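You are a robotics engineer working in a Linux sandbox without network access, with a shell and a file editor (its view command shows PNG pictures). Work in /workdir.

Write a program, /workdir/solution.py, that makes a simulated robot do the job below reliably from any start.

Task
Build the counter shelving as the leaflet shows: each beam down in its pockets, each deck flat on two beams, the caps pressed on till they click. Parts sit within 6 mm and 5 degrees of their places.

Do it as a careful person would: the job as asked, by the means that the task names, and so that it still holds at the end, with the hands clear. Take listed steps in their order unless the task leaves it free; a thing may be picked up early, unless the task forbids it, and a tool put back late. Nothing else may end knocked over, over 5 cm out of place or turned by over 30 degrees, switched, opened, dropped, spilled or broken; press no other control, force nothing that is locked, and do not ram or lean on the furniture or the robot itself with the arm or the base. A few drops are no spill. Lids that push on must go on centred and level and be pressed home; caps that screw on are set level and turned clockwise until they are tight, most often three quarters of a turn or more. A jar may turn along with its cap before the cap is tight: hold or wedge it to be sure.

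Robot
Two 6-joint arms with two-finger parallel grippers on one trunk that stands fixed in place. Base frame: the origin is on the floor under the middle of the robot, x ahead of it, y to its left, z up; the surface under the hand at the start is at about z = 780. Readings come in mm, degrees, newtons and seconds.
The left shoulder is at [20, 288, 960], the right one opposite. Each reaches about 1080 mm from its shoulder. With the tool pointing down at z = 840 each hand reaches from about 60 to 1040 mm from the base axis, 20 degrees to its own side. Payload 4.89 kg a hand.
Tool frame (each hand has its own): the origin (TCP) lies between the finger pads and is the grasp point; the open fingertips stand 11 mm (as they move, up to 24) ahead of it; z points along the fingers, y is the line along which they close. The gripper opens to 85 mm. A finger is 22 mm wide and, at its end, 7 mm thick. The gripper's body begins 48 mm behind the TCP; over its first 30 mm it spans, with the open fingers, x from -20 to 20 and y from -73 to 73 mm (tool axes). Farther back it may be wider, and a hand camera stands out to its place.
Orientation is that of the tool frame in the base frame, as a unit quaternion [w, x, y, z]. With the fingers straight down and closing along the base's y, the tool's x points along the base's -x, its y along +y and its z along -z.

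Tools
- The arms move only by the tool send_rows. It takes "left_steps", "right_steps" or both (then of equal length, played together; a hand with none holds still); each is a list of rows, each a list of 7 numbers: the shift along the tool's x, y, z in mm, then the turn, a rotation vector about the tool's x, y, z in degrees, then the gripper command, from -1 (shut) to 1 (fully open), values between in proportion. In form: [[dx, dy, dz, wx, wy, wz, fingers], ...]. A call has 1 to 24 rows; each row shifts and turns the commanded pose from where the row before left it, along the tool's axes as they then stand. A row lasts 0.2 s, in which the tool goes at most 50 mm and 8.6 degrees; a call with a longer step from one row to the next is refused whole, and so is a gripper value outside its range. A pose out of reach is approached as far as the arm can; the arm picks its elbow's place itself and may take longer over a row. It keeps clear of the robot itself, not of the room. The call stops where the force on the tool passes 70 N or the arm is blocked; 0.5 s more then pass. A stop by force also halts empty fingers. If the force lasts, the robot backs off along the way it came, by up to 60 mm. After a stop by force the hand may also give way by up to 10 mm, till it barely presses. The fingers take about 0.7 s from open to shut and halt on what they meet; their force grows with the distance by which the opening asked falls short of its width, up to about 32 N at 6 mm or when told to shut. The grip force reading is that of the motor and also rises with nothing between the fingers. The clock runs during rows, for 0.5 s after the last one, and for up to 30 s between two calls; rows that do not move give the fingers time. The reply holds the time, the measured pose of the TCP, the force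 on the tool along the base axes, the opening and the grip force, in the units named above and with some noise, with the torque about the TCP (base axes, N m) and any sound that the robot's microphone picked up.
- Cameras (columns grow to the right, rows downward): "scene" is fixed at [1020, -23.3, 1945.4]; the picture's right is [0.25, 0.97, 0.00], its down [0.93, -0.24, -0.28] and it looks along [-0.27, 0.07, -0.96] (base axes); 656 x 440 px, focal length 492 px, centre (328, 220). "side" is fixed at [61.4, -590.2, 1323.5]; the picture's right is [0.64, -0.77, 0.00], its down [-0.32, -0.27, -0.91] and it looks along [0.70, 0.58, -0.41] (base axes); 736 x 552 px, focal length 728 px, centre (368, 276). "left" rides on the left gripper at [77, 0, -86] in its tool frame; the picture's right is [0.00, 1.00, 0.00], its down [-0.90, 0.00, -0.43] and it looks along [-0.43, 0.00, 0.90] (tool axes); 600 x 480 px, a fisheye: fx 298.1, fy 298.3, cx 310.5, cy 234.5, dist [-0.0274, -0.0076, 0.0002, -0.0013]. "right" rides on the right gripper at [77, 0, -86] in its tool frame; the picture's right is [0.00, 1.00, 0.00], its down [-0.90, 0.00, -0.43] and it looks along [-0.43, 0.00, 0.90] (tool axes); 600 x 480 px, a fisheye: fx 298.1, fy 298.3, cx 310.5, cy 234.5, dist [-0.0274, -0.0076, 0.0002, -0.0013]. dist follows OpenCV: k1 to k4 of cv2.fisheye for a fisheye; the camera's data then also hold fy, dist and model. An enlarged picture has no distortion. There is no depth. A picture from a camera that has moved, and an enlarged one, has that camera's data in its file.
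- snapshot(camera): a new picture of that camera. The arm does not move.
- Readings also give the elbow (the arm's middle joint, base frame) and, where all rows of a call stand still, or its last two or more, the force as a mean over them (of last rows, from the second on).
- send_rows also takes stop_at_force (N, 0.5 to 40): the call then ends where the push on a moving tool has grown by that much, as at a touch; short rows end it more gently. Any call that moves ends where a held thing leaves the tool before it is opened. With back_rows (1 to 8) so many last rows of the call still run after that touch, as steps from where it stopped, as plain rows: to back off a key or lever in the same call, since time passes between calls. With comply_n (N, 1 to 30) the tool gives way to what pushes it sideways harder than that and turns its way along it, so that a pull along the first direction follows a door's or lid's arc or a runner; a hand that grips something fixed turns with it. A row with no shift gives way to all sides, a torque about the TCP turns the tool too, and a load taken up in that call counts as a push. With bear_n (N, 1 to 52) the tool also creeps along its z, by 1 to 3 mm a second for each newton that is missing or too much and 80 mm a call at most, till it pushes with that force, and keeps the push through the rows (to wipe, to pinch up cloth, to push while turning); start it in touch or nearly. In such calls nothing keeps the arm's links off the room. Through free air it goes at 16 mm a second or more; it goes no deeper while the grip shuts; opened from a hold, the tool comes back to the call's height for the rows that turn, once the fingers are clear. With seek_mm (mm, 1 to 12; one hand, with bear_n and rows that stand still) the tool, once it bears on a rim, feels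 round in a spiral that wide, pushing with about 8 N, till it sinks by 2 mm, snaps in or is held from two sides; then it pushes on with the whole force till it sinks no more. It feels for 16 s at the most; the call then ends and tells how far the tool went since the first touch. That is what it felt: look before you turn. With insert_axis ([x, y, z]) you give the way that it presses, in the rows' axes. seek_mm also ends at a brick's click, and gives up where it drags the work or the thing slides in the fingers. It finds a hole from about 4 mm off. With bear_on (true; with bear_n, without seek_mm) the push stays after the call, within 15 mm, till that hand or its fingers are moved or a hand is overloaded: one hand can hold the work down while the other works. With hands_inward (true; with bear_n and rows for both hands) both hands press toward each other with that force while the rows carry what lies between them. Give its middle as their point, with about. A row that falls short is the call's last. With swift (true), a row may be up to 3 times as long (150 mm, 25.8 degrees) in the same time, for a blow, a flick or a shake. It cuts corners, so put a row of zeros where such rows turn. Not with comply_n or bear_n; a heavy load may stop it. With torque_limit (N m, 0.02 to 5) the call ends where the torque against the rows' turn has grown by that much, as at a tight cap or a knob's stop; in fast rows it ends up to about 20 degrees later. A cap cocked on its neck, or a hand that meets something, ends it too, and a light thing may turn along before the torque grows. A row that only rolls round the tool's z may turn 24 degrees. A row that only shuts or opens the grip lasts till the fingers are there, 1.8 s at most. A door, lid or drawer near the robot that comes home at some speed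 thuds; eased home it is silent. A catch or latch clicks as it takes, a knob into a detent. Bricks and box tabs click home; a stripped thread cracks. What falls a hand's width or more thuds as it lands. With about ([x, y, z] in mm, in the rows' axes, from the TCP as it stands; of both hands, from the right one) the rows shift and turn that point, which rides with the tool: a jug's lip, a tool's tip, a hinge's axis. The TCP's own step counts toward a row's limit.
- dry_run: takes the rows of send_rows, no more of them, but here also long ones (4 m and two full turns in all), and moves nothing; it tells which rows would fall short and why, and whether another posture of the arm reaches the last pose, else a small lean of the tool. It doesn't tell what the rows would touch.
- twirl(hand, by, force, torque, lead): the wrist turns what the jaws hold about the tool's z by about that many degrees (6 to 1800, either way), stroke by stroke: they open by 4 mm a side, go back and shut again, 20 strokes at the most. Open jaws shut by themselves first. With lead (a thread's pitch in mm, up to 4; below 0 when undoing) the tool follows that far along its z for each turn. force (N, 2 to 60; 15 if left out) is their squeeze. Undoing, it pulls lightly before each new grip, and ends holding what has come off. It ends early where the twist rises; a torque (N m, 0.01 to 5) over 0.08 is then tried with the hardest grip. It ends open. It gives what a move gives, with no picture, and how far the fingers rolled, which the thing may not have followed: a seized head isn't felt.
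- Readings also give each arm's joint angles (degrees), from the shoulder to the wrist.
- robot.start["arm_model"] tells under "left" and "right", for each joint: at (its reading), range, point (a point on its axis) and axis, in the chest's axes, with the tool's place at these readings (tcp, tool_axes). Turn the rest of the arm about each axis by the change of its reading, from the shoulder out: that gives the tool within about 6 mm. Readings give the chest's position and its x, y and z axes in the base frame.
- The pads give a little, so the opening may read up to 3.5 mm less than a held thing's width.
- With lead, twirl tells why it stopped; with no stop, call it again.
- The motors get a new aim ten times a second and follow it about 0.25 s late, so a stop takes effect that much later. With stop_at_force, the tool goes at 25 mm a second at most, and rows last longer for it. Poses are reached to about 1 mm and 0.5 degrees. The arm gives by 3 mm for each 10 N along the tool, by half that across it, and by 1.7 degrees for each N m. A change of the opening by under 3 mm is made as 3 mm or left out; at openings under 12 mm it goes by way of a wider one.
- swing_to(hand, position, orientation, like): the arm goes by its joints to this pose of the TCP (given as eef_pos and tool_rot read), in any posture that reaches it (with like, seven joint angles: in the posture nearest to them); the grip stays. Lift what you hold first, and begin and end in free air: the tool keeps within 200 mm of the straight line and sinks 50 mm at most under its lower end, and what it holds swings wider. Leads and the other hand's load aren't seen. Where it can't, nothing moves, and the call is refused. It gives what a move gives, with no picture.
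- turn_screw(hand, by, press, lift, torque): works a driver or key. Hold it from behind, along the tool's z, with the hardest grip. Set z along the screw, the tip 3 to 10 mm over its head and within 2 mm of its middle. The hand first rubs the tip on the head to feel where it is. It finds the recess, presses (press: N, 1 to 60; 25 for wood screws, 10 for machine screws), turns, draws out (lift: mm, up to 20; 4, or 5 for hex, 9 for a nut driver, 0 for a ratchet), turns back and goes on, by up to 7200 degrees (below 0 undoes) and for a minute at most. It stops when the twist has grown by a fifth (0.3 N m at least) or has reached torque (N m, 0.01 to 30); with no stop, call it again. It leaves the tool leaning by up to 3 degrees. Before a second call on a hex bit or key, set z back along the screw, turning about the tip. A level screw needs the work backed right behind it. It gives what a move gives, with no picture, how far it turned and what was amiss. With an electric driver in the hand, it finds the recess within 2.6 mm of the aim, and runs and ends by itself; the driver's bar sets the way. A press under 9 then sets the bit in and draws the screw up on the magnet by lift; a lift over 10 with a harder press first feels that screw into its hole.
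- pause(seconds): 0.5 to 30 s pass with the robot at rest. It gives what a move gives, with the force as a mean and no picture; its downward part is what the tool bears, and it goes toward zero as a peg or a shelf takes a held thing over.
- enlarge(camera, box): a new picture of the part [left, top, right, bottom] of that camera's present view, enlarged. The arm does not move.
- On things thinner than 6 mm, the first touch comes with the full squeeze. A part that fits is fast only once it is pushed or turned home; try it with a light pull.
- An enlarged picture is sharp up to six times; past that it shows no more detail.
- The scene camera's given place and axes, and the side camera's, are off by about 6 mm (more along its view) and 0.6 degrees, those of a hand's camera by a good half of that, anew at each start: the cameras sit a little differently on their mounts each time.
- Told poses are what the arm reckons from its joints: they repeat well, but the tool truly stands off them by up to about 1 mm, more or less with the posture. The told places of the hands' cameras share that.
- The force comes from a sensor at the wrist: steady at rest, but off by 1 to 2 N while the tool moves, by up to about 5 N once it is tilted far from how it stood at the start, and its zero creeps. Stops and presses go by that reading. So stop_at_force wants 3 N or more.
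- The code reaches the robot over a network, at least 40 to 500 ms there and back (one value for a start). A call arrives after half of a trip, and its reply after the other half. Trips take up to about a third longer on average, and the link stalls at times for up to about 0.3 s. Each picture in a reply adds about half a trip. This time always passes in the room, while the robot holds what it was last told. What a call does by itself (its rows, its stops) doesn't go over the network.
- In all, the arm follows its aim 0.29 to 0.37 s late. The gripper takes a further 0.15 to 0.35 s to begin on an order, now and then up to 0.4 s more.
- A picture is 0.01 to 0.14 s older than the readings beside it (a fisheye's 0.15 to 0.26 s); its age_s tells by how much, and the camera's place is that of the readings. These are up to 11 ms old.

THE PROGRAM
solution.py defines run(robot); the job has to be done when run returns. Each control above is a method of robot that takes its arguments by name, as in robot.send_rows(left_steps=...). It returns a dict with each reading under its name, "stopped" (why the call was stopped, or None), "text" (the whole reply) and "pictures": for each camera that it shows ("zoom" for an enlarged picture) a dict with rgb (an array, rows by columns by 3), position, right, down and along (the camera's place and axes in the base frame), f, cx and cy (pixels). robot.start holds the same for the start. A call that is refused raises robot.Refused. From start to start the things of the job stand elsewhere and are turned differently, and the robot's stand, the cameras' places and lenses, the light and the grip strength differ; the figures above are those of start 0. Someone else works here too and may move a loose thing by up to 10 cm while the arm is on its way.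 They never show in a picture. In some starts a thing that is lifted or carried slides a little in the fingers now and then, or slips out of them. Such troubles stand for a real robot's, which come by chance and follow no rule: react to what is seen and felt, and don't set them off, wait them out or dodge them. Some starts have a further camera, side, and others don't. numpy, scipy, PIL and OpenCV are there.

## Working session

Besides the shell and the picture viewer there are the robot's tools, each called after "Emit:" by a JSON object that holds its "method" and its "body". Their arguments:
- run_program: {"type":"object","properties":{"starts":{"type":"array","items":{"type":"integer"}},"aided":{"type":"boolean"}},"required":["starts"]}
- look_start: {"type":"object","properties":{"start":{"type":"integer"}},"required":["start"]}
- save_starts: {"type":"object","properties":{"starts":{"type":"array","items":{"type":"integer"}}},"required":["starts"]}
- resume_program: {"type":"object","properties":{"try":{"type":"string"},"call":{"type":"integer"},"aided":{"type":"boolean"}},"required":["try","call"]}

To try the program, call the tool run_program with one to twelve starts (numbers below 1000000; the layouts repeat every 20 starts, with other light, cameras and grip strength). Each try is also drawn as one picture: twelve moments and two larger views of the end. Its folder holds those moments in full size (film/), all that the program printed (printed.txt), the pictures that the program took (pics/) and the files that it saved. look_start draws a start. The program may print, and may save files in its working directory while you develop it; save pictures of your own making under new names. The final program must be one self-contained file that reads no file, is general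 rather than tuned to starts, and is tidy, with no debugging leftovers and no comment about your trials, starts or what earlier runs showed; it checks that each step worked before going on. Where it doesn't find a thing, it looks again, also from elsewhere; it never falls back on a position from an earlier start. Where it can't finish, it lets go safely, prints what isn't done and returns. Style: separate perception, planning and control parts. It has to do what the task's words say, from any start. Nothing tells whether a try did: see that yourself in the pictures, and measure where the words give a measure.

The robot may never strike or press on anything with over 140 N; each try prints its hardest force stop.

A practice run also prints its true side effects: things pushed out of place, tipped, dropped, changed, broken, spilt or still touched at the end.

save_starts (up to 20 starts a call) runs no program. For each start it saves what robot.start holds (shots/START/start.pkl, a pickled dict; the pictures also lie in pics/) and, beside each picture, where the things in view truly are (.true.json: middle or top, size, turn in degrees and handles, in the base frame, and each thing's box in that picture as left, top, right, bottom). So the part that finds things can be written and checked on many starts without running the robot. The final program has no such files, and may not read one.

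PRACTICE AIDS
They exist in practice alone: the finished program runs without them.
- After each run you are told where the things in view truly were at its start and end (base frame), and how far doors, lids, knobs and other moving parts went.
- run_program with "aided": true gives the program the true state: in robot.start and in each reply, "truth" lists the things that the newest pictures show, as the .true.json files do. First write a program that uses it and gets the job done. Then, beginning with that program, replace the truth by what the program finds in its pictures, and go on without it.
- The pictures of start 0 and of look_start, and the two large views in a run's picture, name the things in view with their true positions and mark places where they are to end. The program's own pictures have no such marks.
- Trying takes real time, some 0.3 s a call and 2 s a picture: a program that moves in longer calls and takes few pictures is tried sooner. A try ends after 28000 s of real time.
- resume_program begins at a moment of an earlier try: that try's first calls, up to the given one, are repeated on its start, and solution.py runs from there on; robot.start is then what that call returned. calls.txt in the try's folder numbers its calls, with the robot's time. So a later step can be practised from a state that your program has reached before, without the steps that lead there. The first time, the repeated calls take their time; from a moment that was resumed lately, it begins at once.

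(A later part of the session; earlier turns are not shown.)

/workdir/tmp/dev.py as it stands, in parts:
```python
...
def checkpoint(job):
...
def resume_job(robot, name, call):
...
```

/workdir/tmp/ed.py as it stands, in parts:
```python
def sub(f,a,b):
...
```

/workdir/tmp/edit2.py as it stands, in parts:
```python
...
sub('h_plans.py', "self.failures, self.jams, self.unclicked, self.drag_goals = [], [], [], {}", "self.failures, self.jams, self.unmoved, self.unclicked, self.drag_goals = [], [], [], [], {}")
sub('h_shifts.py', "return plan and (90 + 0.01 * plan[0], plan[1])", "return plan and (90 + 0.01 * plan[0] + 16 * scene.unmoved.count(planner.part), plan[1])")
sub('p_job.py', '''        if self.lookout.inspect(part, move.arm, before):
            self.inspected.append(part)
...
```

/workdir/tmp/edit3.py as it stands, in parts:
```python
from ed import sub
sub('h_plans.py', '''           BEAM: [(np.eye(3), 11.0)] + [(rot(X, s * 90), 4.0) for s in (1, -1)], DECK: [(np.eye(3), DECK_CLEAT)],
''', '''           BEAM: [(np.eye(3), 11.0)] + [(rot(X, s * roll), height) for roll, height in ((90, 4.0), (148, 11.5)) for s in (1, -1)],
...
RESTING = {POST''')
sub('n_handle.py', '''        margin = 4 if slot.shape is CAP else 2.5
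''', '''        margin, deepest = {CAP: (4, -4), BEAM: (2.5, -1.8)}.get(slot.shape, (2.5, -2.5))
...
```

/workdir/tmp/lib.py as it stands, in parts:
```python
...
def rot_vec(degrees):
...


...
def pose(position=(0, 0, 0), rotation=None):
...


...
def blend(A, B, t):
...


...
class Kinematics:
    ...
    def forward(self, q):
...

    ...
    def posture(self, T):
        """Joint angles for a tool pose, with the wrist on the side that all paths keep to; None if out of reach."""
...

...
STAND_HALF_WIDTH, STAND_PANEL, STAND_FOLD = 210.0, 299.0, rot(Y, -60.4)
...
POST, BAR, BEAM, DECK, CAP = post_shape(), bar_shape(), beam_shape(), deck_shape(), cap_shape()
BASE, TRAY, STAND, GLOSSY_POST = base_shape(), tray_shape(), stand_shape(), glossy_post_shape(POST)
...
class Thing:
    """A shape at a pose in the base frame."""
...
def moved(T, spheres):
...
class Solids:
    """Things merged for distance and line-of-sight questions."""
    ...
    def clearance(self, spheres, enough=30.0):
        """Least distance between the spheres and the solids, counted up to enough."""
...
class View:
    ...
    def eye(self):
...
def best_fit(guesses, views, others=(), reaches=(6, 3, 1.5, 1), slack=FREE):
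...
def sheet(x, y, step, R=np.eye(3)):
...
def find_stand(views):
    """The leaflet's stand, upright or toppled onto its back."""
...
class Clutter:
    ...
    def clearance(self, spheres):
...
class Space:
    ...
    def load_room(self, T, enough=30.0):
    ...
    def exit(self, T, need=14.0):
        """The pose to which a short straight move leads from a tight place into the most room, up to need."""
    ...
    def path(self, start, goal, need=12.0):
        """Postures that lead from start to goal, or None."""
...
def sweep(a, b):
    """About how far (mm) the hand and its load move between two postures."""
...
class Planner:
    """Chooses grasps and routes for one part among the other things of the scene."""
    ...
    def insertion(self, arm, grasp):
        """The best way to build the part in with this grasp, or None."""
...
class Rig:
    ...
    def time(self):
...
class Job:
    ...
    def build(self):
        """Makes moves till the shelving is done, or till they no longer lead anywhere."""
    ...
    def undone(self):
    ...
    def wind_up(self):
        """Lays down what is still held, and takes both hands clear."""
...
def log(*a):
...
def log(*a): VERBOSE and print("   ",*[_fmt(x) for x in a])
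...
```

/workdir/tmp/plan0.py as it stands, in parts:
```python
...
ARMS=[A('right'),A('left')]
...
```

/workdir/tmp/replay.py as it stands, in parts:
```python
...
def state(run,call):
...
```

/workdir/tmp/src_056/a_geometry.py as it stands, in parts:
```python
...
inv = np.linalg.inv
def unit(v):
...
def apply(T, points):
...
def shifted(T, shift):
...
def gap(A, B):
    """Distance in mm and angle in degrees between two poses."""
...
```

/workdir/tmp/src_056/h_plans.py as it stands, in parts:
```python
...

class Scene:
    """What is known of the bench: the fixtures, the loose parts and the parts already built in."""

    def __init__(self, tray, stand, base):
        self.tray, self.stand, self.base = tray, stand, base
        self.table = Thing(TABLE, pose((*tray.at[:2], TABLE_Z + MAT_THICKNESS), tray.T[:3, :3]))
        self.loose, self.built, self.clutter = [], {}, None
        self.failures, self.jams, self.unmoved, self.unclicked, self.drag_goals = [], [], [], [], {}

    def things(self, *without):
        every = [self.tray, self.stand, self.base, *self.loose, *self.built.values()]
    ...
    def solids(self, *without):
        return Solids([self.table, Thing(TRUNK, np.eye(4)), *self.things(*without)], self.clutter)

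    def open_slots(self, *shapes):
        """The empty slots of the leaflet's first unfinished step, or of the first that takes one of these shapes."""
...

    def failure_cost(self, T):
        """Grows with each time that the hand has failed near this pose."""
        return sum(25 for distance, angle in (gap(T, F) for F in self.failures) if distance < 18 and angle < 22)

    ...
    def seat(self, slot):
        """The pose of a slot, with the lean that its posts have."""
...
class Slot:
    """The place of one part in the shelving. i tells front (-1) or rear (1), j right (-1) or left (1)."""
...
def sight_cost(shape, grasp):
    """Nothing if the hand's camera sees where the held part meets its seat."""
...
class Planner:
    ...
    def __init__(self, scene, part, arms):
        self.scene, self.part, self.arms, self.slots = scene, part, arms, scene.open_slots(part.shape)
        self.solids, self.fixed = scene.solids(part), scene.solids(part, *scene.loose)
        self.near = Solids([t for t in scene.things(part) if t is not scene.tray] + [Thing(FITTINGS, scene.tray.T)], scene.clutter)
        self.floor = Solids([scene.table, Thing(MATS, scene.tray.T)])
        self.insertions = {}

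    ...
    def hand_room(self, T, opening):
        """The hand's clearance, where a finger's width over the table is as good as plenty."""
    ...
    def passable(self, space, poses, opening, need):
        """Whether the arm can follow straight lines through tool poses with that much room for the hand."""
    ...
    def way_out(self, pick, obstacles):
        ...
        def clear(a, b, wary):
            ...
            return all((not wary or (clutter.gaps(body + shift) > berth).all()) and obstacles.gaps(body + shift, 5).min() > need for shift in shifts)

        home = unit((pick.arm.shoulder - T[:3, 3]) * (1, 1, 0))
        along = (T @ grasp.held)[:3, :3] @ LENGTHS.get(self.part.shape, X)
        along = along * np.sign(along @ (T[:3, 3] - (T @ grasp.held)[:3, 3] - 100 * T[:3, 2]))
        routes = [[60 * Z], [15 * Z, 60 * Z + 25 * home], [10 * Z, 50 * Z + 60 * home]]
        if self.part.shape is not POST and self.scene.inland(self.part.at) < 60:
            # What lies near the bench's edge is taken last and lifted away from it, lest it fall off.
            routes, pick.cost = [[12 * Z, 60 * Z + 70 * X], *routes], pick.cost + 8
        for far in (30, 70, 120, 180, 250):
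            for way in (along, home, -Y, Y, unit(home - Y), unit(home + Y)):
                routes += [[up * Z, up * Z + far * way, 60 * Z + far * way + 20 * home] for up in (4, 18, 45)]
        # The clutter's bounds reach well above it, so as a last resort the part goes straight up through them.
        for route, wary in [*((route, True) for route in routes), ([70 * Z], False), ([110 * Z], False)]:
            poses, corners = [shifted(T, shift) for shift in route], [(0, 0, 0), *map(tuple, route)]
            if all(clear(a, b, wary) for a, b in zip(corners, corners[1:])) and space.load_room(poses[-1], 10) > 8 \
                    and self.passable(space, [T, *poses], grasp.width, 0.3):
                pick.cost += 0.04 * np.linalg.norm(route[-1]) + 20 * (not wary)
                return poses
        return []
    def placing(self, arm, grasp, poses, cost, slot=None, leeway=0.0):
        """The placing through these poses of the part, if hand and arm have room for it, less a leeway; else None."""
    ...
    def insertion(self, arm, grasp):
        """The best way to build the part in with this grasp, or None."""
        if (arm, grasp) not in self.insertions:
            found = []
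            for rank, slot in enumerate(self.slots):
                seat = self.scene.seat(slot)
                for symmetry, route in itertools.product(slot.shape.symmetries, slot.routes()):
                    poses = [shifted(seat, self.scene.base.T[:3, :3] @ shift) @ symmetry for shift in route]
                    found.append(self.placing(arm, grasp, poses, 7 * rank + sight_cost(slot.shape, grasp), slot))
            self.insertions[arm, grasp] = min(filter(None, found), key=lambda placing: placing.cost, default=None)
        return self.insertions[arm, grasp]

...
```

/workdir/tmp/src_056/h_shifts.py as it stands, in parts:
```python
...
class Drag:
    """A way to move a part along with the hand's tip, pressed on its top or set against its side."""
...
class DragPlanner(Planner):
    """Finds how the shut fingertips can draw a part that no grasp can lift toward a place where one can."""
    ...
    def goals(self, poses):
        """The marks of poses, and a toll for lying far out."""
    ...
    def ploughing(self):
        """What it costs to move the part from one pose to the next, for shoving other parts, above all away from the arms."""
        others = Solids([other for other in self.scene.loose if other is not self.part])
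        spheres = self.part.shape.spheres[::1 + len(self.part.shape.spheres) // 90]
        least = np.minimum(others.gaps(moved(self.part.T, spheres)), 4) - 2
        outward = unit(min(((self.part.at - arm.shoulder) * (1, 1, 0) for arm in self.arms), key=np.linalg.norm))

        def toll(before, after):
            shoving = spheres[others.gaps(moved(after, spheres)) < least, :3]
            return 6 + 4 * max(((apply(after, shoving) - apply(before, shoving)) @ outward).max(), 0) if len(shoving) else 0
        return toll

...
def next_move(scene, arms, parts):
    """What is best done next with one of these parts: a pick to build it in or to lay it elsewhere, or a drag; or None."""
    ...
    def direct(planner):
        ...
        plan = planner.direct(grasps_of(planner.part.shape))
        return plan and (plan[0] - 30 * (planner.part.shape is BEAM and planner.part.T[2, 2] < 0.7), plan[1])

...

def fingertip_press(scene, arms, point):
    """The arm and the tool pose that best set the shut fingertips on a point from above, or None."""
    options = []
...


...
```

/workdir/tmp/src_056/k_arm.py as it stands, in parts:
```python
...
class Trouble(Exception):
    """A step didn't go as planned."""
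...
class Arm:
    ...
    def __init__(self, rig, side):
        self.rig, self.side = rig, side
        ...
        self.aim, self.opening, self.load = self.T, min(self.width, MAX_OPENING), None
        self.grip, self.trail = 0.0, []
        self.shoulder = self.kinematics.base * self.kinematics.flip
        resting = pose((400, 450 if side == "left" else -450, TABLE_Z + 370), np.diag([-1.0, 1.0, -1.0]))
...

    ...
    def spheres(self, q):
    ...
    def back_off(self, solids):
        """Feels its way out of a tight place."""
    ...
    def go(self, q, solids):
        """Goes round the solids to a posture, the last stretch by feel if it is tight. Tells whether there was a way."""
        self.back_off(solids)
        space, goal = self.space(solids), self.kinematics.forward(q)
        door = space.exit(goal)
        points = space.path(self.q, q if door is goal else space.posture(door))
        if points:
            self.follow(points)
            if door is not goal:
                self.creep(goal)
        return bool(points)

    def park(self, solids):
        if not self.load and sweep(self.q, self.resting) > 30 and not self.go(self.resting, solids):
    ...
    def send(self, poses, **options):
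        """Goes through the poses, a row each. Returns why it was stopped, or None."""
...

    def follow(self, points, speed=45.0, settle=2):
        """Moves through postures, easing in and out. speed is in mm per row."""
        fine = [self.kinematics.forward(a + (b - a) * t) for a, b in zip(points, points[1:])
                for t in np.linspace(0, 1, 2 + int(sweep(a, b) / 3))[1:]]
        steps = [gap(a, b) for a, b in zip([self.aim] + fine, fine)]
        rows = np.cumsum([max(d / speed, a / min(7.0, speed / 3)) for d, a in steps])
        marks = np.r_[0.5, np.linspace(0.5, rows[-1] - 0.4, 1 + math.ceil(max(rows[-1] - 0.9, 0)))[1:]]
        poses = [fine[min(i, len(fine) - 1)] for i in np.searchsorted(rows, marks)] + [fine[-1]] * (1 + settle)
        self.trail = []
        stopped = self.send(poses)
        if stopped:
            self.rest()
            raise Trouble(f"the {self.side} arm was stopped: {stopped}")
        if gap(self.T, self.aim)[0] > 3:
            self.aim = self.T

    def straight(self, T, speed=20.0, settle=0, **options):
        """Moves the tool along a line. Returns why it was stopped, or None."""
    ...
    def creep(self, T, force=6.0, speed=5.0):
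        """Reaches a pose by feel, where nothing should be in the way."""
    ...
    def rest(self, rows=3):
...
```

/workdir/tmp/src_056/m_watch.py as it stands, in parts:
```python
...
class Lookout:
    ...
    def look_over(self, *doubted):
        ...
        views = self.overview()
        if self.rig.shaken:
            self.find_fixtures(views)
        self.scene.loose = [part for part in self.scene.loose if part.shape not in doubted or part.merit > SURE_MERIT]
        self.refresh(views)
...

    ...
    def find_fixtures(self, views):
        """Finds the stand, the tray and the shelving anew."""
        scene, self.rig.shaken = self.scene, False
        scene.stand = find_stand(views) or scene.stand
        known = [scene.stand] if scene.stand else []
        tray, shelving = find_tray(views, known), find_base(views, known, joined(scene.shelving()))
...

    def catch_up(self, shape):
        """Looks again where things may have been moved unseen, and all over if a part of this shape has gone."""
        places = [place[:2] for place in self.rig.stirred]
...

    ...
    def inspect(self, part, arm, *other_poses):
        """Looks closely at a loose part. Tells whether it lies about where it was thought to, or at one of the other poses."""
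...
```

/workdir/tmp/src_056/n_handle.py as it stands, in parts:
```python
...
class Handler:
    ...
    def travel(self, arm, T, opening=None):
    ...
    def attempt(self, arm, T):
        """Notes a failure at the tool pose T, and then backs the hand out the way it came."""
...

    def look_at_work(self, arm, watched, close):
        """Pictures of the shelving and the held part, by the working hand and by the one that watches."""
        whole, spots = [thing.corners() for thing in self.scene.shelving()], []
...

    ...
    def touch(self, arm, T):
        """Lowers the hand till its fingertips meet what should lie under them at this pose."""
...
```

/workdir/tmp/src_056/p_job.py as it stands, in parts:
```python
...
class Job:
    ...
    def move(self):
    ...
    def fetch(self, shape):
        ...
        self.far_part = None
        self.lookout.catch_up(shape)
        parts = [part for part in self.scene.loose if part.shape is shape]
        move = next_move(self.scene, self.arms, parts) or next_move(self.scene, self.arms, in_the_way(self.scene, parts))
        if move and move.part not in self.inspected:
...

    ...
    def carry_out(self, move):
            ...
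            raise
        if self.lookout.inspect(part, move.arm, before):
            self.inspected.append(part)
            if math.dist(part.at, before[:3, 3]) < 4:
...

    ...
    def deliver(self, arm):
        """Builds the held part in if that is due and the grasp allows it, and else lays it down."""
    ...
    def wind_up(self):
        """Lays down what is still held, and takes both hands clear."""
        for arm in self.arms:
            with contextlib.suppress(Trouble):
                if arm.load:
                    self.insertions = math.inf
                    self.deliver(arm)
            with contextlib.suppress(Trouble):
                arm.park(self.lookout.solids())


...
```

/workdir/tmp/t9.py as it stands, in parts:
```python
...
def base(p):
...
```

```bash
cd /workdir; grep -n "MOVE\|INSERT\|STAGE\|TROUBLE\|LOST\|SEATED" runs/056_start236/log.txt | cut -c1-200 | sed -n 1,90p; cat tmp/e47.py; cat tmp/u7.py
```

```text
7:c42 p18 t117 MOVE Pick post [754.7 -409.4 802.8 126.7 1.45 -126.6] right 3.30 [-17.8 0.00 12.3 155.9 0.00 90.0]
13:c50 p20 t135 INSERT rear left post 0.00
28:c68 p29 t167 SEATED rear left post 0.79 113.3 [0.26 0.34 -0.18 -0.01 0.02 0.04]
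31:c74 p31 t185 MOVE Pick post [865.7 -589.6 795.9 -41.0 101.5 -101.6] right 28.4 [0.00 -16.4 -21.7 -80.2 80.2 61.5]
36:c84 p32 t215 LOST [850.9 -573.3 882.8]
38:c90 p35 t230 TROUBLE a part has slipped out of the right hand
42:c100 p40 t251 MOVE Pick post [850.8 -597.9 795.4 74.7 52.4 57.0] right 28.4 [-0.00 16.4 -21.7 80.2 80.2 -61.5]
48:c108 p42 t272 INSERT rear right post 0.48
63:c124 p49 t303 SEATED rear right post 0.79 141.5 [0.03 -0.33 0.41 -0.08 0.08 0.11]
66:c131 p51 t324 MOVE Pick post [791.1 -170.2 806.9 -95.0 -45.9 103.4] right 29.3 [0.00 -16.6 59.2 -90.7 -90.7 -52.4]
72:c140 p53 t345 INSERT front left post 0.00
103:c163 p65 t385 SEATED front left post 0.81 184.6 [0.13 0.16 0.29 -0.04 -0.01 0.05]
106:c170 p67 t418 MOVE Drag post [1043.5 -169.7 789.6 47.5 -93.8 -94.6] right 91.5 [1043.3 -322.2 789.6 16.3 -117.2 -118.8] True [1110.1 -230.0 819.9]
120:c192 p70 t476 MOVE Drag post [1044.3 -224.2 789.5 31.0 -107.3 -107.6] right 91.4 [1047.7 -352.0 789.5 9.33 -120.6 -121.6] True [1099.4 -326.8 819.9]
135:c217 p73 t539 MOVE Drag post [1050.1 -381.7 786.8 88.4 12.0 13.2] right 92.0 [1071.0 -340.1 786.8 86.4 25.4 26.8] False [1047.1 -501.7 812.6]
140:c230 p76 t574 MOVE Pick post [1038.9 -343.5 787.4 19.2 -117.2 -117.0] right 83.9 [4.23 20.5 -12.2 96.5 108.5 -59.1]
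145:c244 p77 t610 LOST [1038.3 -355.6 833.1]
147:c250 p80 t625 TROUBLE a part has slipped out of the right hand
151:c260 p85 t661 MOVE Drag post [1030.8 -350.2 787.9 -89.5 -11.2 10.4] right 91.0 [1095.2 -255.6 787.9 -89.8 7.58 -8.34] True [1003.9 -285.1 819.6]
166:c283 p88 t718 MOVE Drag post [1138.1 -252.1 788.1 24.4 -113.5 -113.4] right 91.6 [1146.0 -237.3 788.1 17.4 -117.8 -117.8] False [1050.6 -175.9 809.8]
171:c296 p91 t746 MOVE Drag post [1146.2 -248.3 787.6 21.1 -115.9 -115.8] right 91.6 [1154.0 -232.5 787.6 14.1 -120.1 -120.0] False [1060.1 -165.3 806.9]
181:c320 p99 t815 MOVE Drag post [1131.4 -173.3 787.6 17.3 -118.1 -117.8] right 0.00 [1032.9 -244.8 787.6 4.20 125.8 125.6] True [1117.7 -229.7 818.2]
198:c343 p104 t910 MOVE Pick beam [663.6 -279.8 799.1 0.79 0.39 90.0] right 27.1 [87.1 0.00 18.1 -0.00 -142.0 -0.00]
204:c352 p106 t933 MOVE Drag post [1098.1 -273.5 788.0 24.2 -113.6 -113.4] right 0.00 [1026.4 -299.0 788.0 15.0 120.1 120.3] False [1077.8 -428.1 937.1]
210:c367 p110 t978 STAGE [830.0 -469.6 791.0 0.00 0.00 150.0]
214:c375 p111 t1008 MOVE Pick post [1023.4 -283.0 787.5 13.1 121.0 120.5] right 69.6 [0.00 20.5 -26.3 37.5 37.5 -84.2]
220:c385 p113 t1031 STAGE [785.0 -514.6 787.0 80.9 46.7 46.7]
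226:c396 p116 t1058 MOVE Pick post [785.3 -514.3 792.5 78.5 46.9 45.8] right 26.6 [-0.00 16.6 -6.79 90.7 90.7 -52.4]
232:c404 p118 t1079 INSERT front right post 0.00
261:c423 p127 t1114 SEATED front right post 0.79 138.2 [-0.26 -0.24 -0.18 -0.13 -0.06 0.16]
264:c431 p129 t1148 MOVE Pick beam [831.8 -469.6 790.5 0.23 0.52 150.2] right 4.20 [-12.0 -0.00 17.5 180.0 0.00 0.00]
270:c439 p131 t1168 INSERT rear beam of level 1 0.00
304:c464 p141 t1223 TROUBLE the right hand met something
305:c464 p141 t1223 INSERT rear beam of level 1 0.00
347:c497 p155 t1289 TROUBLE the right hand met something
348:c497 p155 t1289 STAGE [740.0 -424.6 791.0 0.00 0.00 0.00]
353:c509 p158 t1335 MOVE Pick beam [742.4 -425.2 792.8 0.07 0.33 -0.25] right 4.85 [-6.90 -0.00 19.3 -0.00 -168.0 -0.00]
359:c518 p160 t1359 INSERT rear beam of level 1 0.32
400:c547 p173 t1411 SEATED rear beam of level 1 0.78 161.0 [-0.10 -0.25 -0.62 0.04 -0.11 0.05]
408:c561 p179 t1499 MOVE Pick beam [728.6 -279.9 800.1 2.21 1.27 89.9] right 14.8 [6.90 0.00 25.3 179.0 0.00 18.8]
414:c569 p181 t1517 INSERT front beam of level 1 1.04
416:c570 p181 t1520 LOST [740.9 -232.1 1047.9]
418:c576 p184 t1534 TROUBLE a part has slipped out of the right hand
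422:c586 p189 t1562 MOVE Pick beam [696.8 -280.6 800.2 -0.56 -0.70 90.1] right 14.5 [6.90 0.00 25.3 179.0 0.00 18.8]
428:c594 p191 t1581 INSERT front beam of level 1 1.02
469:c624 p204 t1638 SEATED front beam of level 1 0.77 135.6 [0.18 -0.14 -0.25 0.03 -0.32 0.01]
472:c630 p206 t1660 MOVE Pick deck [814.7 375.2 794.3 0.10 0.08 89.8] left 4.95 [0.00 0.00 32.5 127.3 127.3 0.00]
478:c639 p208 t1683 INSERT deck of level 1 0.00
511:c658 p217 t1718 SEATED deck of level 1 0.82 119.9 [-0.83 0.25 0.85 0.06 -0.05 0.07]
515:c664 p219 t1737 MOVE Pick beam [759.9 -279.1 799.5 7.77 7.85 89.7] right 47.4 [54.2 0.00 24.9 169.1 0.00 61.6]
521:c673 p221 t1761 INSERT rear beam of level 2 0.00
570:c705 p236 t1814 SEATED rear beam of level 2 0.75 111.3 [0.04 -0.05 0.43 -0.01 -0.35 -0.02]
576:c714 p240 t1866 MOVE Pick beam [787.9 -280.0 800.5 -67.7 -67.9 70.0] right 16.9 [-17.1 -23.6 0.00 12.7 121.0 121.0]
582:c723 p242 t1890 INSERT front beam of level 2 0.00
631:c756 p257 t1951 SEATED front beam of level 2 0.80 145.0 [0.08 -0.05 -0.05 0.03 -0.04 0.08]
634:c762 p259 t1972 MOVE Pick deck [688.2 394.4 794.8 0.37 0.55 76.9] left 4.95 [0.00 0.00 32.5 127.3 127.3 0.00]
640:c770 p261 t1992 INSERT deck of level 2 0.00
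681:c793 p274 t2029 SEATED deck of level 2 0.81 111.2 [-0.34 0.68 0.73 -0.00 -0.07 0.02]
684:c799 p276 t2046 MOVE Pick beam [820.9 -280.4 799.5 -72.1 -72.1 67.4] right 5.88 [-75.1 -23.6 0.00 12.7 121.0 121.0]
690:c807 p278 t2065 INSERT front beam of level 3 7.00
731:c834 p290 t2113 SEATED front beam of level 3 0.83 140.5 [0.01 -0.68 0.23 0.03 -0.16 -0.35]
734:c840 p292 t2144 MOVE Drag beam [741.1 -279.7 798.3 92.6 92.1 50.6] right 89.9 [740.3 -444.7 798.3 92.9 91.7 50.4] False [737.1 -164.8 822.0]
739:c854 p295 t2186 MOVE Pick beam [741.1 -444.2 788.8 72.6 70.0 71.7] right 60.1 [0.00 21.8 0.00 90.0 0.00 0.00]
745:c863 p297 t2216 STAGE [740.0 -424.6 784.0 90.0 0.00 0.00]
750:c873 p300 t2246 MOVE Pick beam [739.9 -424.5 784.6 88.3 0.09 -0.31] right 60.1 [0.00 21.8 0.00 0.00 127.3 -127.3]
756:c882 p302 t2269 STAGE [740.0 -424.6 784.0 90.0 0.00 0.00]
761:c892 p305 t2296 MOVE Pick beam [739.4 -424.3 784.1 88.5 0.02 -0.28] right 60.1 [0.00 21.8 0.00 0.00 127.3 -127.3]
767:c900 p307 t2315 STAGE [740.0 -424.6 784.0 90.0 0.00 0.00]
772:c910 p310 t2341 MOVE Pick beam [739.4 -424.8 784.4 90.3 0.08 -0.21] right 60.1 [0.00 21.8 0.00 0.00 127.3 -127.3]
778:c918 p312 t2360 STAGE [740.0 -424.6 784.0 90.0 0.00 0.00]
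783:c928 p315 t2387 MOVE Pick beam [740.0 -424.1 784.4 90.2 0.13 -0.17] right 60.1 [0.00 21.8 0.00 0.00 127.3 -127.3]
789:c936 p317 t2406 STAGE [740.0 -424.6 784.0 90.0 0.00 0.00]
794:c946 p320 t2433 MOVE Pick beam [739.9 -424.4 784.2 90.2 0.13 -0.15] right 60.1 [0.00 21.8 0.00 0.00 127.3 -127.3]
800:c954 p322 t2452 STAGE [740.0 -424.6 784.0 90.0 0.00 0.00]
805:c964 p325 t2479 MOVE Pick beam [738.9 -424.5 784.1 90.2 0.38 0.13] right 60.1 [0.00 21.8 0.00 0.00 127.3 -127.3]
811:c972 p327 t2498 STAGE [740.0 -424.6 784.0 90.0 0.00 0.00]
816:c982 p330 t2524 MOVE Pick beam [739.9 -424.4 783.9 90.1 0.12 -0.08] right 60.1 [0.00 21.8 0.00 0.00 127.3 -127.3]
822:c990 p332 t2544 STAGE [740.0 -424.6 784.0 90.0 0.00 0.00]
827:c1000 p335 t2570 MOVE Pick beam [740.0 -424.9 784.3 90.2 0.15 -0.04] right 60.1 [0.00 21.8 0.00 0.00 127.3 -127.3]
833:c1008 p337 t2590 STAGE [740.0 -424.6 784.0 90.0 0.00 0.00]
838:c1018 p340 t2616 MOVE Pick beam [739.6 -424.8 784.0 90.0 0.21 0.10] right 60.1 [0.00 21.8 0.00 0.00 127.3 -127.3]
844:c1026 p342 t2636 STAGE [740.0 -424.6 784.0 90.0 0.00 0.00]
849:c1036 p345 t2662 MOVE Pick beam [739.8 -424.9 784.2 90.2 0.25 -0.01] right 60.1 [0.00 21.8 0.00 0.00 127.3 -127.3]
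855:c1044 p347 t2681 STAGE [740.0 -424.6 784.0 90.0 0.00 0.00]
860:c1054 p350 t2708 MOVE Pick beam [739.4 -424.3 784.3 90.3 0.27 -0.02] right 60.1 [0.00 21.8 0.00 0.00 127.3 -127.3]
866:c1062 p352 t2727 STAGE [740.0 -424.6 784.0 90.0 0.00 0.00]
871:c1072 p355 t2753 MOVE Pick beam [739.6 -424.0 784.3 90.3 0.27 -0.03] right 60.1 [0.00 21.8 0.00 0.00 127.3 -127.3]
877:c1080 p357 t2772 STAGE [740.0 -424.6 784.0 90.0 0.00 0.00]
882:c1090 p360 t2799 MOVE Pick beam [739.7 -424.4 784.2 90.1 0.20 0.03] right 60.1 [0.00 21.8 0.00 0.00 127.3 -127.3]
888:c1098 p362 t2818 STAGE [740.0 -424.6 784.0 90.0 0.00 0.00]
def run(robot):
    job = resume_job(robot, '051_start211', 514)
    beam = [p for p in job.scene.loose if p.shape is BEAM][0]
    job.scene.unmoved += [beam] * 5
    n = len(job.scene.built)
    for _ in range(14):
        if len(job.scene.built) > n: break
        try: job.move()
        except Trouble as t: log('TROUBLE', t); job.inspected = []
        checkpoint(job)
    job.wind_up()
from replay import *
def show(run,call,shape):
    sc,cams=state(run,call)
    parts=[p for p in sc.loose if p.shape is shape]
    t0=time.time(); m=next_move(sc,ARMS,parts)
    print(run,call,[vec(p.T) for p in parts],'\n   ',m and (type(m).__name__,m.arm.side,round(m.cost,1),*( [vec(m.end),m.pressed] if isinstance(m,Drag) else [vec(m.grasp.T),vec(m.T),m.opening,[(P-m.T)[:3,3] for P in m.lifts]])),round(time.time()-t0,1))
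print(len(skew_grasps_of(BEAM)))
show('051_start216',257,POST)
show('046_start196',224,POST)
for c in (490,514,531,548,565,600): show('051_start211',c,BEAM)
for c in (643,665,682,700): show('046_start196',c,BEAM)
show('046_start199',633,BEAM)
```

```bash
cd /workdir
cd tmp; cat > ed15.py <<'E'
from ed import sub
# scene
sub('h_plans.py', '''        self.failures, self.jams, self.unmoved, self.unclicked, self.drag_goals = [], [], [], [], {}
''', '''        self.failures, self.jams, self.unmoved, self.unclicked, self.drag_goals = [], [], [], [], {}
        self.stand_place, self.possible_stands = stand and stand.at, []
''')
sub('h_plans.py', '''*self.things(*without)], self.clutter)''', '''*self.things(*without), *self.possible_stands], self.clutter)''')
sub('h_plans.py', '''    def failure_cost(self, T):
''', '''    def sits_in(self, part, slot):
        return part.shape is slot.shape and math.dist(part.at, self.seat(slot)[:3, 3]) < 25

    def spare_front_beam(self):
        """A beam that lies on its side only goes in at the front. If no other is left for the rear, the front one is given up for it."""
        slot, *others = self.open_slots()
        beams = [part for part in self.loose if part.shape is BEAM]
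        if slot.shape is BEAM and slot.i > 0 and not others and beams and all(map(on_its_side, beams)):
            self.loose.append(self.built.pop(Slot(BEAM, -1, 0, slot.level)))
            return self.loose[-1:]
        return []

    def failure_cost(self, T):
''')
sub('h_plans.py', '''class Scene:
''', '''def on_its_side(part):
    return part.shape is BEAM and abs(part.T[2, 2]) < 0.7


class Scene:
''')
sub('h_plans.py', '''        self.scene, self.part, self.arms, self.slots = scene, part, arms, scene.open_slots(part.shape)
''', '''        self.scene, self.part, self.arms = scene, part, arms
        self.slots = [slot for slot in scene.open_slots(part.shape) if not any(scene.sits_in(other, slot) for other in scene.loose if other is not part)]
''')
sub('h_plans.py', '''            routes, pick.cost = [[12 * Z, 60 * Z + 70 * X], *routes], pick.cost + 8
''', '''            routes, pick.cost = [[12 * Z, 60 * Z + 70 * X], *routes], pick.cost + 8
        for slot in (slot for slot in self.slots if self.scene.sits_in(self.part, slot)):
            routes = [[self.scene.base.T[:3, :3] @ shift for shift in route[-2::-1]] for route in slot.routes()] + routes
''')
sub('h_plans.py', '''                    found.append(self.placing(arm, grasp, poses, 7 * rank + sight_cost(slot.shape, grasp), slot))
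''', '''                    found.append(self.placing(arm, grasp, poses, (20 if slot.shape is BEAM else 7) * rank + sight_cost(slot.shape, grasp), slot))
''')
sub('h_shifts.py', '''(plan[0] - 30 * (planner.part.shape is BEAM and planner.part.T[2, 2] < 0.7), plan[1])''', '''(plan[0] - 43 * on_its_side(planner.part), plan[1])''')
sub('h_shifts.py', '''        """What it costs to move the part from one pose to the next, for shoving other parts, above all away from the arms."""
        others = Solids([other for other in self.scene.loose if other is not self.part])
''', '''        """What it costs to move the part from one pose to the next, for shoving other things, above all away from the arms."""
        others = Solids([other for other in (*self.scene.loose, self.scene.stand) if other and other is not self.part])
''')
sub('h_shifts.py', '''def fingertip_press(scene, arms, point):
''', '''def stand_push(scene, arms):
    """The push on one of its ends that takes the stand back to its place, if it has been carried off; else None."""
    stand = scene.stand
    off = (stand.at - scene.stand_place) @ stand.T[:3, 1] if stand else 0.0
    if abs(off) < 20:
        return None
    planner, way = DragPlanner(scene, stand, arms), -math.copysign(1, off) * unit(stand.T[:3, 1] * (1, 1, 0))
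    spots = [R @ (x, math.copysign(STAND_HALF_WIDTH, off), 1) for R in (np.eye(3), STAND_FOLD) for x in (50, 90, 130)]
    touches = [touch for spot in apply(stand.T, spots) for arm in arms for touch in planner.touches(arm, spot, way, False)]
    for _, arm, before, T in sorted(touches, key=lambda touch: touch[0]):
        tools = [before, shifted(T, abs(off) * way)]
        if planner.passable(planner.space(arm, 0), [shifted(before, -25 * way), *tools], 0, 5):
            return Drag(arm, stand, tools, shifted(stand.T, abs(off) * way), False, None)
    return None


def fingertip_press(scene, arms, point):
''')
# arm
sub('k_arm.py', '''        self.grip, self.trail = 0.0, []
''', '''        self.grip, self.trail, self.barred = 0.0, [], []
''')
sub('k_arm.py', '''        """Goes round the solids to a posture, the last stretch by feel if it is tight. Tells whether there was a way."""
        self.back_off(solids)
        space, goal = self.space(solids), self.kinematics.forward(q)
        door = space.exit(goal)
        points = space.path(self.q, q if door is goal else space.posture(door))
        if points:
            self.follow(points)
            if door is not goal:
                self.creep(goal)
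        return bool(points)
''', '''        """Goes round the solids to a posture, the last stretch by feel if it is tight. Tells whether there was a way."""
        self.back_off(solids)
        space, goal = self.space(solids), self.kinematics.forward(q)
        door = space.exit(goal)
        points = space.path(self.q, q if door is goal else space.posture(door))
        if not points or any(sweep(points[-1], barred) < 30 for barred in self.barred):
            return False
        self.follow(points, space)
        if door is not goal:
            self.creep(goal)
        return True
''')
sub('k_arm.py', '''    def follow(self, points, speed=45.0, settle=2):
        """Moves through postures, easing in and out. speed is in mm per row."""
        fine = [self.kinematics.forward(a + (b - a) * t) for a, b in zip(points, points[1:])
                for t in np.linspace(0, 1, 2 + int(sweep(a, b) / 3))[1:]]
        steps = [gap(a, b) for a, b in zip([self.aim] + fine, fine)]
        rows = np.cumsum([max(d / speed, a / min(7.0, speed / 3)) for d, a in steps])
        marks = np.r_[0.5, np.linspace(0.5, rows[-1] - 0.4, 1 + math.ceil(max(rows[-1] - 0.9, 0)))[1:]]
        poses = [fine[min(i, len(fine) - 1)] for i in np.searchsorted(rows, marks)] + [fine[-1]] * (1 + settle)
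        self.trail = []
        stopped = self.send(poses)
        if stopped:
            self.rest()
            raise Trouble(f"the {self.side} arm was stopped: {stopped}")
''', '''    def follow(self, points, space):
        """Moves through postures, easing in and out, and the slower the less room the hand has."""
        fine = [self.kinematics.forward(a + (b - a) * t) for a, b in zip(points, points[1:])
                for t in np.linspace(0, 1, 2 + int(sweep(a, b) / 3))[1:]]
        rooms = np.repeat([min(space.hand_room(T, 55), space.load_room(T, 55)) for T in fine[::4]], 4)
        speeds = np.clip(0.75 * rooms + 5, 18, 45)
        steps = [gap(a, b) for a, b in zip([self.aim] + fine, fine)]
        rows = np.cumsum([max(d / speed, a / min(7.0, speed / 4)) for (d, a), speed in zip(steps, speeds)])
        marks = np.r_[0.5, np.linspace(0.5, rows[-1] - 0.4, 1 + math.ceil(max(rows[-1] - 0.9, 0)))[1:]]
        poses = [fine[min(i, len(fine) - 1)] for i in np.searchsorted(rows, marks)] + [fine[-1]] * 3
        self.trail = []
        stopped = self.send(poses)
        if stopped:
            # Something isn't where it was thought to be: all is to be looked over, and this goal isn't tried again.
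            self.rig.shaken = True
            self.barred += [points[-1]] * (points[-1] is not self.resting)
            self.rest()
            raise Trouble(f"the {self.side} arm was stopped: {stopped}")
''')
# lookout
sub('m_watch.py', '''        if self.rig.shaken:
            self.find_fixtures(views)
''', '''        if self.rig.shaken or self.scene.possible_stands:
            self.find_fixtures(views)
''')
sub('m_watch.py', '''        scene.stand = find_stand(views) or scene.stand
''', '''        scene.stand, scene.possible_stands = scene.stand and (find_stand(views) or scene.stand), []
''')
sub('m_watch.py', '''    def catch_up(self, shape):
''', '''    def follow_stand(self, arm, shift):
        """Finds the stand anew after a hand may have moved it by up to this shift. Till then all such places count as taken."""
        scene, stand = self.scene, self.scene.stand
        scene.possible_stands = [Thing(STAND, shifted(stand.T, share * shift)) for share in np.linspace(0, 1, 2 + int(np.linalg.norm(shift) / 25))]
        side = math.copysign(1, apply(inv(stand.T), arm.T[:3, 3])[1])
        points = apply(stand.T, sheet((0, 200), (20, STAND_HALF_WIDTH), 90) * (1, side, 1) @ STAND_FOLD.T)
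        views = self.views(np.vstack([points, points + shift]), 330.0, 2, stand, arm)
        found = best_fit(scene.possible_stands, views, scene.things(stand), (20, 15, 8, 4, 2))
        log("stand", found.score, found.support, found.T, found.at - scene.stand_place)
        if found.score < 0.45:
            self.rig.shaken = True
            raise Trouble("the stand isn't where it was")
        scene.stand, scene.possible_stands = found, []

    def catch_up(self, shape):
''')
# handler
sub('n_handle.py', '''    def look_at_work(self, arm, watched, close):
''', '''    def push_stand(self, push):
        arm, (start, end) = push.arm, push.tools
        way = (end - start)[:3, 3]
        with self.attempt(arm, start):
            self.travel(arm, shifted(start, -25 * unit(way)), 0)
            arm.creep(start)
            self.push(arm, push.tools)
        arm.straight(shifted(arm.T, -25 * unit(way)), 5.0, 1, stop_at_force=8)
        self.lookout.follow_stand(arm, (arm.T - start)[:3, 3] + 25 * unit(way))

    def look_at_work(self, arm, watched, close):
''')
# job
sub('p_job.py', '''        self.lookout.catch_up(shape)
        parts =''', '''        self.lookout.catch_up(shape)
        self.inspected += self.scene.spare_front_beam()
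        parts =''')
sub('p_job.py', '''        if self.lookout.inspect(part, move.arm, before):
''', '''        if self.scene.stand and min(Solids([self.scene.stand]).clearance(thing.spheres()) for thing in passed) < 8:
            self.lookout.follow_stand(move.arm, (part.T - before)[:3, 3] * (1, 1, 0))
        if self.lookout.inspect(part, move.arm, before):
''')
sub('p_job.py', '''        """Lays down what is still held, and takes both hands clear."""
        for arm in self.arms:
            with contextlib.suppress(Trouble):
                if arm.load:
                    self.insertions = math.inf
                    self.deliver(arm)
            with contextlib.suppress(Trouble):
''', '''        """Lays down what is still held, puts the stand back if it has been carried off, and takes both hands clear."""
        self.insertions = math.inf
        for arm in self.arms:
            with contextlib.suppress(Trouble):
                if arm.load:
                    self.deliver(arm)
        for _ in range(3):
            with contextlib.suppress(Trouble):
                push = self.scene and not self.scene.possible_stands and stand_push(self.scene, self.lookout.free_arms)
                if push:
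                    self.handler.push_stand(push)
        for arm in self.arms:
            with contextlib.suppress(Trouble):
''')
E
python3 ed15.py; grep -n "\.follow(" ../src/*.py; cat plan0.py | head -60; grep -l "a cap has moved" ../runs/*/log.txt; cat ../src/a_geometry.py | sed -n 20,73p
```

```text
../src/k_arm.py:95:        self.follow(points, space)
from data import *
from t13 import SH
START=pickle.load(open('/workdir/shots/0/start.pkl','rb'))
class A:
    def __init__(s,side):
        s.side=side; s.kinematics=Kinematics(side,START); s.shoulder=s.kinematics.base*s.kinematics.flip
    def parked(s):
        T=pose((400,-450*s.kinematics.flip[1],1150),np.diag([-1.,1,-1])); q=next(q for q in s.kinematics.inverse(T) if q[4]>14)
        limbs,wrist=link_spheres(s.kinematics.chain(q)[1])
        return np.vstack([limbs+LIMB_BERTH,wrist,moved(T,hand_spheres(85))[::4]])
ARMS=[A('right'),A('left')]
ARMS[0].parked_other,ARMS[1].parked_other=ARMS[1].parked(),ARMS[0].parked()
def scene_of(k):
    f=f'cal/c{k}.pkl'
    W=[Thing(SH[a],T,s) for a,T,s in pickle.load(open(f'cal/w{k}.pkl','rb'))]
    W=[t for t in W if t.at[0]>560]
    if not os.path.exists(f):
        views,truth,cams=load(k); learn_table_tone(views); pickle.dump((Clutter(views,W,W[1]),truth),open(f,'wb'))
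    sc=Scene(W[1],W[0],W[2]); sc.loose=W[3:]; sc.clutter,truth=pickle.load(open(f,'rb'))
    for x in truth:
        if 'ving post' in x['name'] and min(np.linalg.norm(t.at-x['centre']) for t in sc.loose)>20:
            sc.loose.append(Thing(POST,pose(x['centre'],rot(Z,x['yaw']+90)@LYING_POST)))
    sc.clutter.taken=sc.clutter.distance<0; sc.clutter.leave_out(sc.things())
    return sc
def say(t):
    R=t.T[:3,:3]; return f'{t.at.round().astype(int)} az{math.degrees(math.atan2(R[1,2],R[0,2])):.0f} el{math.degrees(math.asin(R[2,2])):.0f} roll{math.degrees(math.asin(min(1,abs(R[2,0])))):.0f}'
def job(k):
    sc=scene_of(k); msg=f'== {k} stand pitch {turn_of(sc.stand.T[:3,:3])[1]:.0f} y{sc.stand.at[1]:.0f}\n'; slots=leaflet()[0]
    while slots:
        opts=[]; t0=time.time()
        for p in [t for t in sc.loose if t.shape is POST]:
            pl=Planner(sc,p); d=pl.direct(pl.picks(ARMS,grasps_of(POST)),slots)
            if d: opts.append(d)
        if not opts: break
        pick,pc=min(opts,key=lambda d:d[0].cost+d[1].cost); g=pick.grasp
        msg+=f'  {say(pick.part)} {pick.arm.side} w{g.width} z{g.spot[2]:.0f} tilt{math.degrees(math.asin(-g.T[2,2])):.0f} -> {pc.slot} cost {pick.cost:.0f}+{pc.cost:.0f} lifts{len(pick.lifts)} {time.time()-t0:.0f}s\n'
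        sc.loose.remove(pick.part); slots.remove(pc.slot); sc.built[pc.slot]=Thing(POST,pc.poses[-1])
    for p in [t for t in sc.loose if t.shape is POST]:
        t0=time.time(); pl=Planner(sc,p); a=pl.picks(ARMS,grasps_of(POST)); b=pl.picks(ARMS,skew_grasps_of(POST))
        msg+=f'  LEFT {say(p)} picks {len(a)} ok {sum(pl.complete(x) for x in a[:8])} skew {len(b)} ok {sum(pl.complete(x) for x in b[:8])} {time.time()-t0:.0f}s\n'
    return msg
if __name__=='__main__':
    from multiprocessing import Pool
    cv2.setNumThreads(1); t0=time.time(); print([len(grasps_of(s)) for s in(POST,BEAM,DECK,CAP)],len(skew_grasps_of(POST)),time.time()-t0)
    for m in Pool(2).imap(job,[int(a) for a in sys.argv[1:]] or [k for k in KS if k!=14]): print(m,end='',flush=True)
../runs/041_start135/log.txt
def unit(v):
    v = np.asarray(v, float)
    return v / max(np.linalg.norm(v), 1e-12)


def rot(axis, degrees):
    return rot_vec(unit(axis) * degrees)


def rot_vec(degrees):
    return cv2.Rodrigues(np.radians(np.asarray(degrees, float)))[0]


def turn_of(matrix):
    """Rotation vector of a matrix, in degrees."""
    return np.degrees(Rotation.from_matrix(matrix).as_rotvec())


def angle_between(a, b):
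    return math.degrees(math.acos(np.clip(np.dot(unit(a), unit(b)), -1, 1)))


def pose(position=(0, 0, 0), rotation=None):
    T = np.eye(4)
    T[:3, 3] = position
    if rotation is not None:
        T[:3, :3] = rotation
    return T


def apply(T, points):
    return np.asarray(points, float) @ T[:3, :3].T + T[:3, 3]


def shifted(T, shift):
    return pose(T[:3, 3] + shift, T[:3, :3])


def axes_zy(z, y):
    """Rotation whose z is given and whose y lies nearest to the given one."""
    z = unit(z)
    x = unit(np.cross(y, z))
    return np.column_stack([x, np.cross(z, x), z])


def blend(A, B, t):
    turn = turn_of(A[:3, :3].T @ B[:3, :3])
    return pose(A[:3, 3] + t * (B[:3, 3] - A[:3, 3]), A[:3, :3] @ rot_vec(t * turn))


def gap(A, B):
    """Distance in mm and angle in degrees between two poses."""
    cosine = (np.trace(A[:3, :3].T @ B[:3, :3]) - 1) / 2
    return float(np.linalg.norm(A[:3, 3] - B[:3, 3])), math.degrees(math.acos(np.clip(cosine, -1, 1)))
```

```bash
cd /workdir/tmp; export OMP_NUM_THREADS=1; python3 - <<'E'
from ed import sub
sub('m_watch.py', '''scene.stand and (find_stand(views) or scene.stand), []''', '''find_stand(views) or scene.stand, []''')
sub('h_shifts.py', '''@ stand.T[:3, 1] if stand else 0.0''', '''@ stand.T[:3, 1] if scene.stand_place is not None else 0.0''')
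E
cat > u13.py <<'E'
from replay import *
def tell(m): return m and (type(m).__name__,m.arm.side,round(m.cost,1),vec(m.part.T),*( [vec(m.end),m.pressed,m.tools[0][:3,3],m.tools[-1][:3,3]] if isinstance(m,Drag) else [vec(m.grasp.T),vec(m.T),m.opening,[(P-m.T)[:3,3] for P in m.lifts]]))
def show(run,call,shape):
    sc,cams=state(run,call)
    parts=[p for p in sc.loose if p.shape is shape]
    t0=time.time(); m=next_move(sc,ARMS,parts)
    print(run,call,tell(m),round(time.time()-t0,1))
    if isinstance(m,Drag):
        st=Solids([sc.stand]); step=(m.tools[-1]-m.tools[-2])[:3,3]
        print('   gaps',[round(st.clearance(moved(blend(m.part.T,m.end,t),POST.spheres)),1) for t in np.linspace(0,1,len(m.tools))])
show('056_start239',193,POST); show('051_start219',205,POST); show('046_start199',152,POST); show('045_start179',208,POST)
sc,cams=state('056_start236',873); print(sc.open_slots()[0],len(sc.open_slots()),[vec(p.T) for p in sc.spare_front_beam()])
m=next_move(sc,ARMS,[p for p in sc.loose if p.shape is BEAM]); print(tell(m))
pl=Planner(sc,m.part,ARMS).insertion(m.arm,m.grasp); print(pl.slot,pl.cost)
sc,cams=state('056_start239',223); sc.stand.T=pose((926.3,-5.9,971.2),rot_vec((0.14,86.95,-0.32)))
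t0=time.time(); print(tell(stand_push(sc,ARMS)),time.time()-t0)
sc.stand.T=pose((926.3,105.9,971.2),rot_vec((0.14,86.95,-0.32)))
t0=time.time(); print(tell(stand_push(sc,ARMS)),time.time()-t0)
E
python3 u13.py
```

```text
056_start239 193 None 9.7
051_start219 205 None 8.3
046_start199 152 None 8.5Traceback (most recent call last):
  File "/workdir/tmp/u13.py", line 11, in <module>
    show('056_start239',193,POST); show('051_start219',205,POST); show('046_start199',152,POST); show('045_start179',208,POST)
                                                                                                 ~~~~^^^^^^^^^^^^^^^^^^^^^^^^^
  File "/workdir/tmp/u13.py", line 4, in show
    sc,cams=state(run,call)
            ~~~~~^^^^^^^^^^
  File "/workdir/tmp/replay.py", line 9, in state
    if not os.path.exists(d+'left.json'): d=sorted(glob.glob('/workdir/runs/*_'+run.split('_')[1]+'/pics/000_left.json'))[-1][:-9]
                                            ~~~~~~~~~~~~~~~~~~~~~~~~~~~~~~~~~~~~~~~~~~~~~~~~~~~~~~~~~~~~~~~~~~~~~~~~~~~~~^^^^
IndexError: list index out of range
```

```bash
cd /workdir/tmp; export OMP_NUM_THREADS=1; sed -i "s/    t0=time.time(); m=next_move(sc,ARMS,parts)/    t0=time.time(); m=next_move(sc,ARMS,parts) or (DragPlanner(sc,parts[0],ARMS).drag(True) or [0,None])[1]/; s/; show('045_start179',208,POST)//" u13.py; python3 u13.py
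```

```text
056_start239 193 ('Drag', 'right', 0.0, array([ 974.99,   19.96,  785.09,    5.51, -125.15, -123.19]), array([ 990.17,  -53.16,  785.09,    7.7 , -124.07, -122.1 ]), np.True_, array([ 997.35, -106.05,  814.57]), array([1016.73, -178.5 ,  814.57])) 103.8
   gaps [2.0, 3.1, 4.2, 5.3, 6.4, 7.5]
051_start219 205 ('Drag', 'right', 0.0, array([ 976.18,   22.25,  787.71,    5.22, -123.89, -123.61]), array([ 979.14,    7.63,  787.71,    5.7 , -123.65, -123.36]), np.True_, array([ 999.18, -103.66,  815.49]), array([1003.08, -118.15,  815.49])) 102.0
   gaps [0.8, 1.8]
046_start199 152 ('Drag', 'right', 0.0, array([ 976.82,   21.51,  784.97,    5.26, -125.44, -122.86]), array([ 991.99,  -51.6 ,  784.97,    7.5 , -124.34, -121.76]), np.True_, array([ 999.01, -104.5 ,  815.01]), array([1018.46, -176.94,  815.01])) 95.8
   gaps [1.9, 3.0, 4.1, 5.1, 6.2, 7.3]
rear beam of level 3 1 [array([ 667.79,   49.77, 1019.06,   -0.04,    0.19,  -90.11])]
('Pick', 'right', np.float64(10.9), array([ 667.79,   49.77, 1019.06,   -0.04,    0.19,  -90.11]), array([  0.  ,   0.  ,  17.53,   0.  , 180.  ,   0.  ]), array([ 667.83,   49.74, 1036.6 , -127.28, -127.04,    0.05]), 24, [array([ 0.07, -0.04, 26.  ]), array([15.07, -0.09, 25.96]), array([36.07, -0.16, 25.91]), array([36.16, -0.22, 61.91])])
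rear beam of level 3 0.0
('Drag', 'right', 0.0, array([926.3 ,  -5.9 , 971.2 ,   0.14,  86.95,  -0.32]), array([926.6 ,  52.5 , 971.2 ,   0.14,  86.95,  -0.32]), False, array([ 929.26, -257.74,  945.43]), array([ 929.6 , -191.34,  945.43])) 2.86674165725708
('Drag', 'left', 0.0, array([926.3 , 105.9 , 971.2 ,   0.14,  86.95,  -0.32]), array([926.02,  52.5 , 971.2 ,   0.14,  86.95,  -0.32]), False, array([926.02, 346.69, 942.59]), array([925.72, 289.29, 942.59])) 2.669616937637329
```

```bash
cd /workdir
cat > tmp/e48.py <<'E'
def run(robot):
    job = resume_job(robot, '056_start239', 193)
    job.rig.ncall = 213
    post = [p for p in job.scene.loose if p.shape is POST][0]
    before, arm = post.T, job.arms[0]
    post.T = shifted(before, (6.6, -134.4, 0))
    try:
        job.lookout.follow_stand(arm, (post.T - before)[:3, 3] * (1, 1, 0))
        job.lookout.inspect(post, arm, before)
    except Trouble as t: log('TROUBLE', t)
    checkpoint(job)
    n = len(job.scene.built)
    for _ in range(25):
        if len(job.scene.built) > n: break
        try: job.move()
        except Trouble as t: log('TROUBLE', t); job.inspected = []
        checkpoint(job)
    job.wind_up()
E
cat > tmp/e49.py <<'E'
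def run(robot):
    job = resume_job(robot, '056_start236', 873)
    job.build()
    job.wind_up()
    print(job.undone())
E
cat tmp/build.sh; tmp/build.sh tmp/dev.py tmp/e48.py; sed -n 209,214p runs/056_start239/calls.txt; ls runs/056_start236/state_c8*; grep -n "CHECKPOINT" runs/056_start236/log.txt | sed -n 28,36p
```

```text
#!/bin/bash
# usage: build.sh extra.py ...   (concatenates src + extras into solution.py)
cd /workdir; cat src/*.py "$@" > solution.py; python3 -m py_compile solution.py
209 519.4 s send_rows
210 521.3 s send_rows
211 523.2 s send_rows
212 524.6 s send_rows
213 527.3 s send_rows
214 532.3 s send_rows
runs/056_start236/state_c834.pkl
runs/056_start236/state_c854.pkl
runs/056_start236/state_c869.pkl
runs/056_start236/state_c888.pkl
573:c710 p238 t1829 CHECKPOINT built 8 real 2290 cpu 375 MB 651
575:c714 p240 t1866 CHECKPOINT built 8 real 2371 cpu 432 MB 651
632:c756 p257 t1951 CHECKPOINT built 9 real 2489 cpu 436 MB 651
682:c793 p274 t2029 CHECKPOINT built 10 real 2583 cpu 444 MB 651
732:c834 p290 t2113 CHECKPOINT built 11 real 2695 cpu 450 MB 651
738:c854 p295 t2186 CHECKPOINT built 11 real 2794 cpu 473 MB 651
748:c869 p298 t2237 CHECKPOINT built 11 real 2857 cpu 485 MB 651
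759:c888 p303 t2288 CHECKPOINT built 11 real 2912 cpu 495 MB 651
770:c906 p308 t2332 CHECKPOINT built 11 real 2963 cpu 505 MB 651
```

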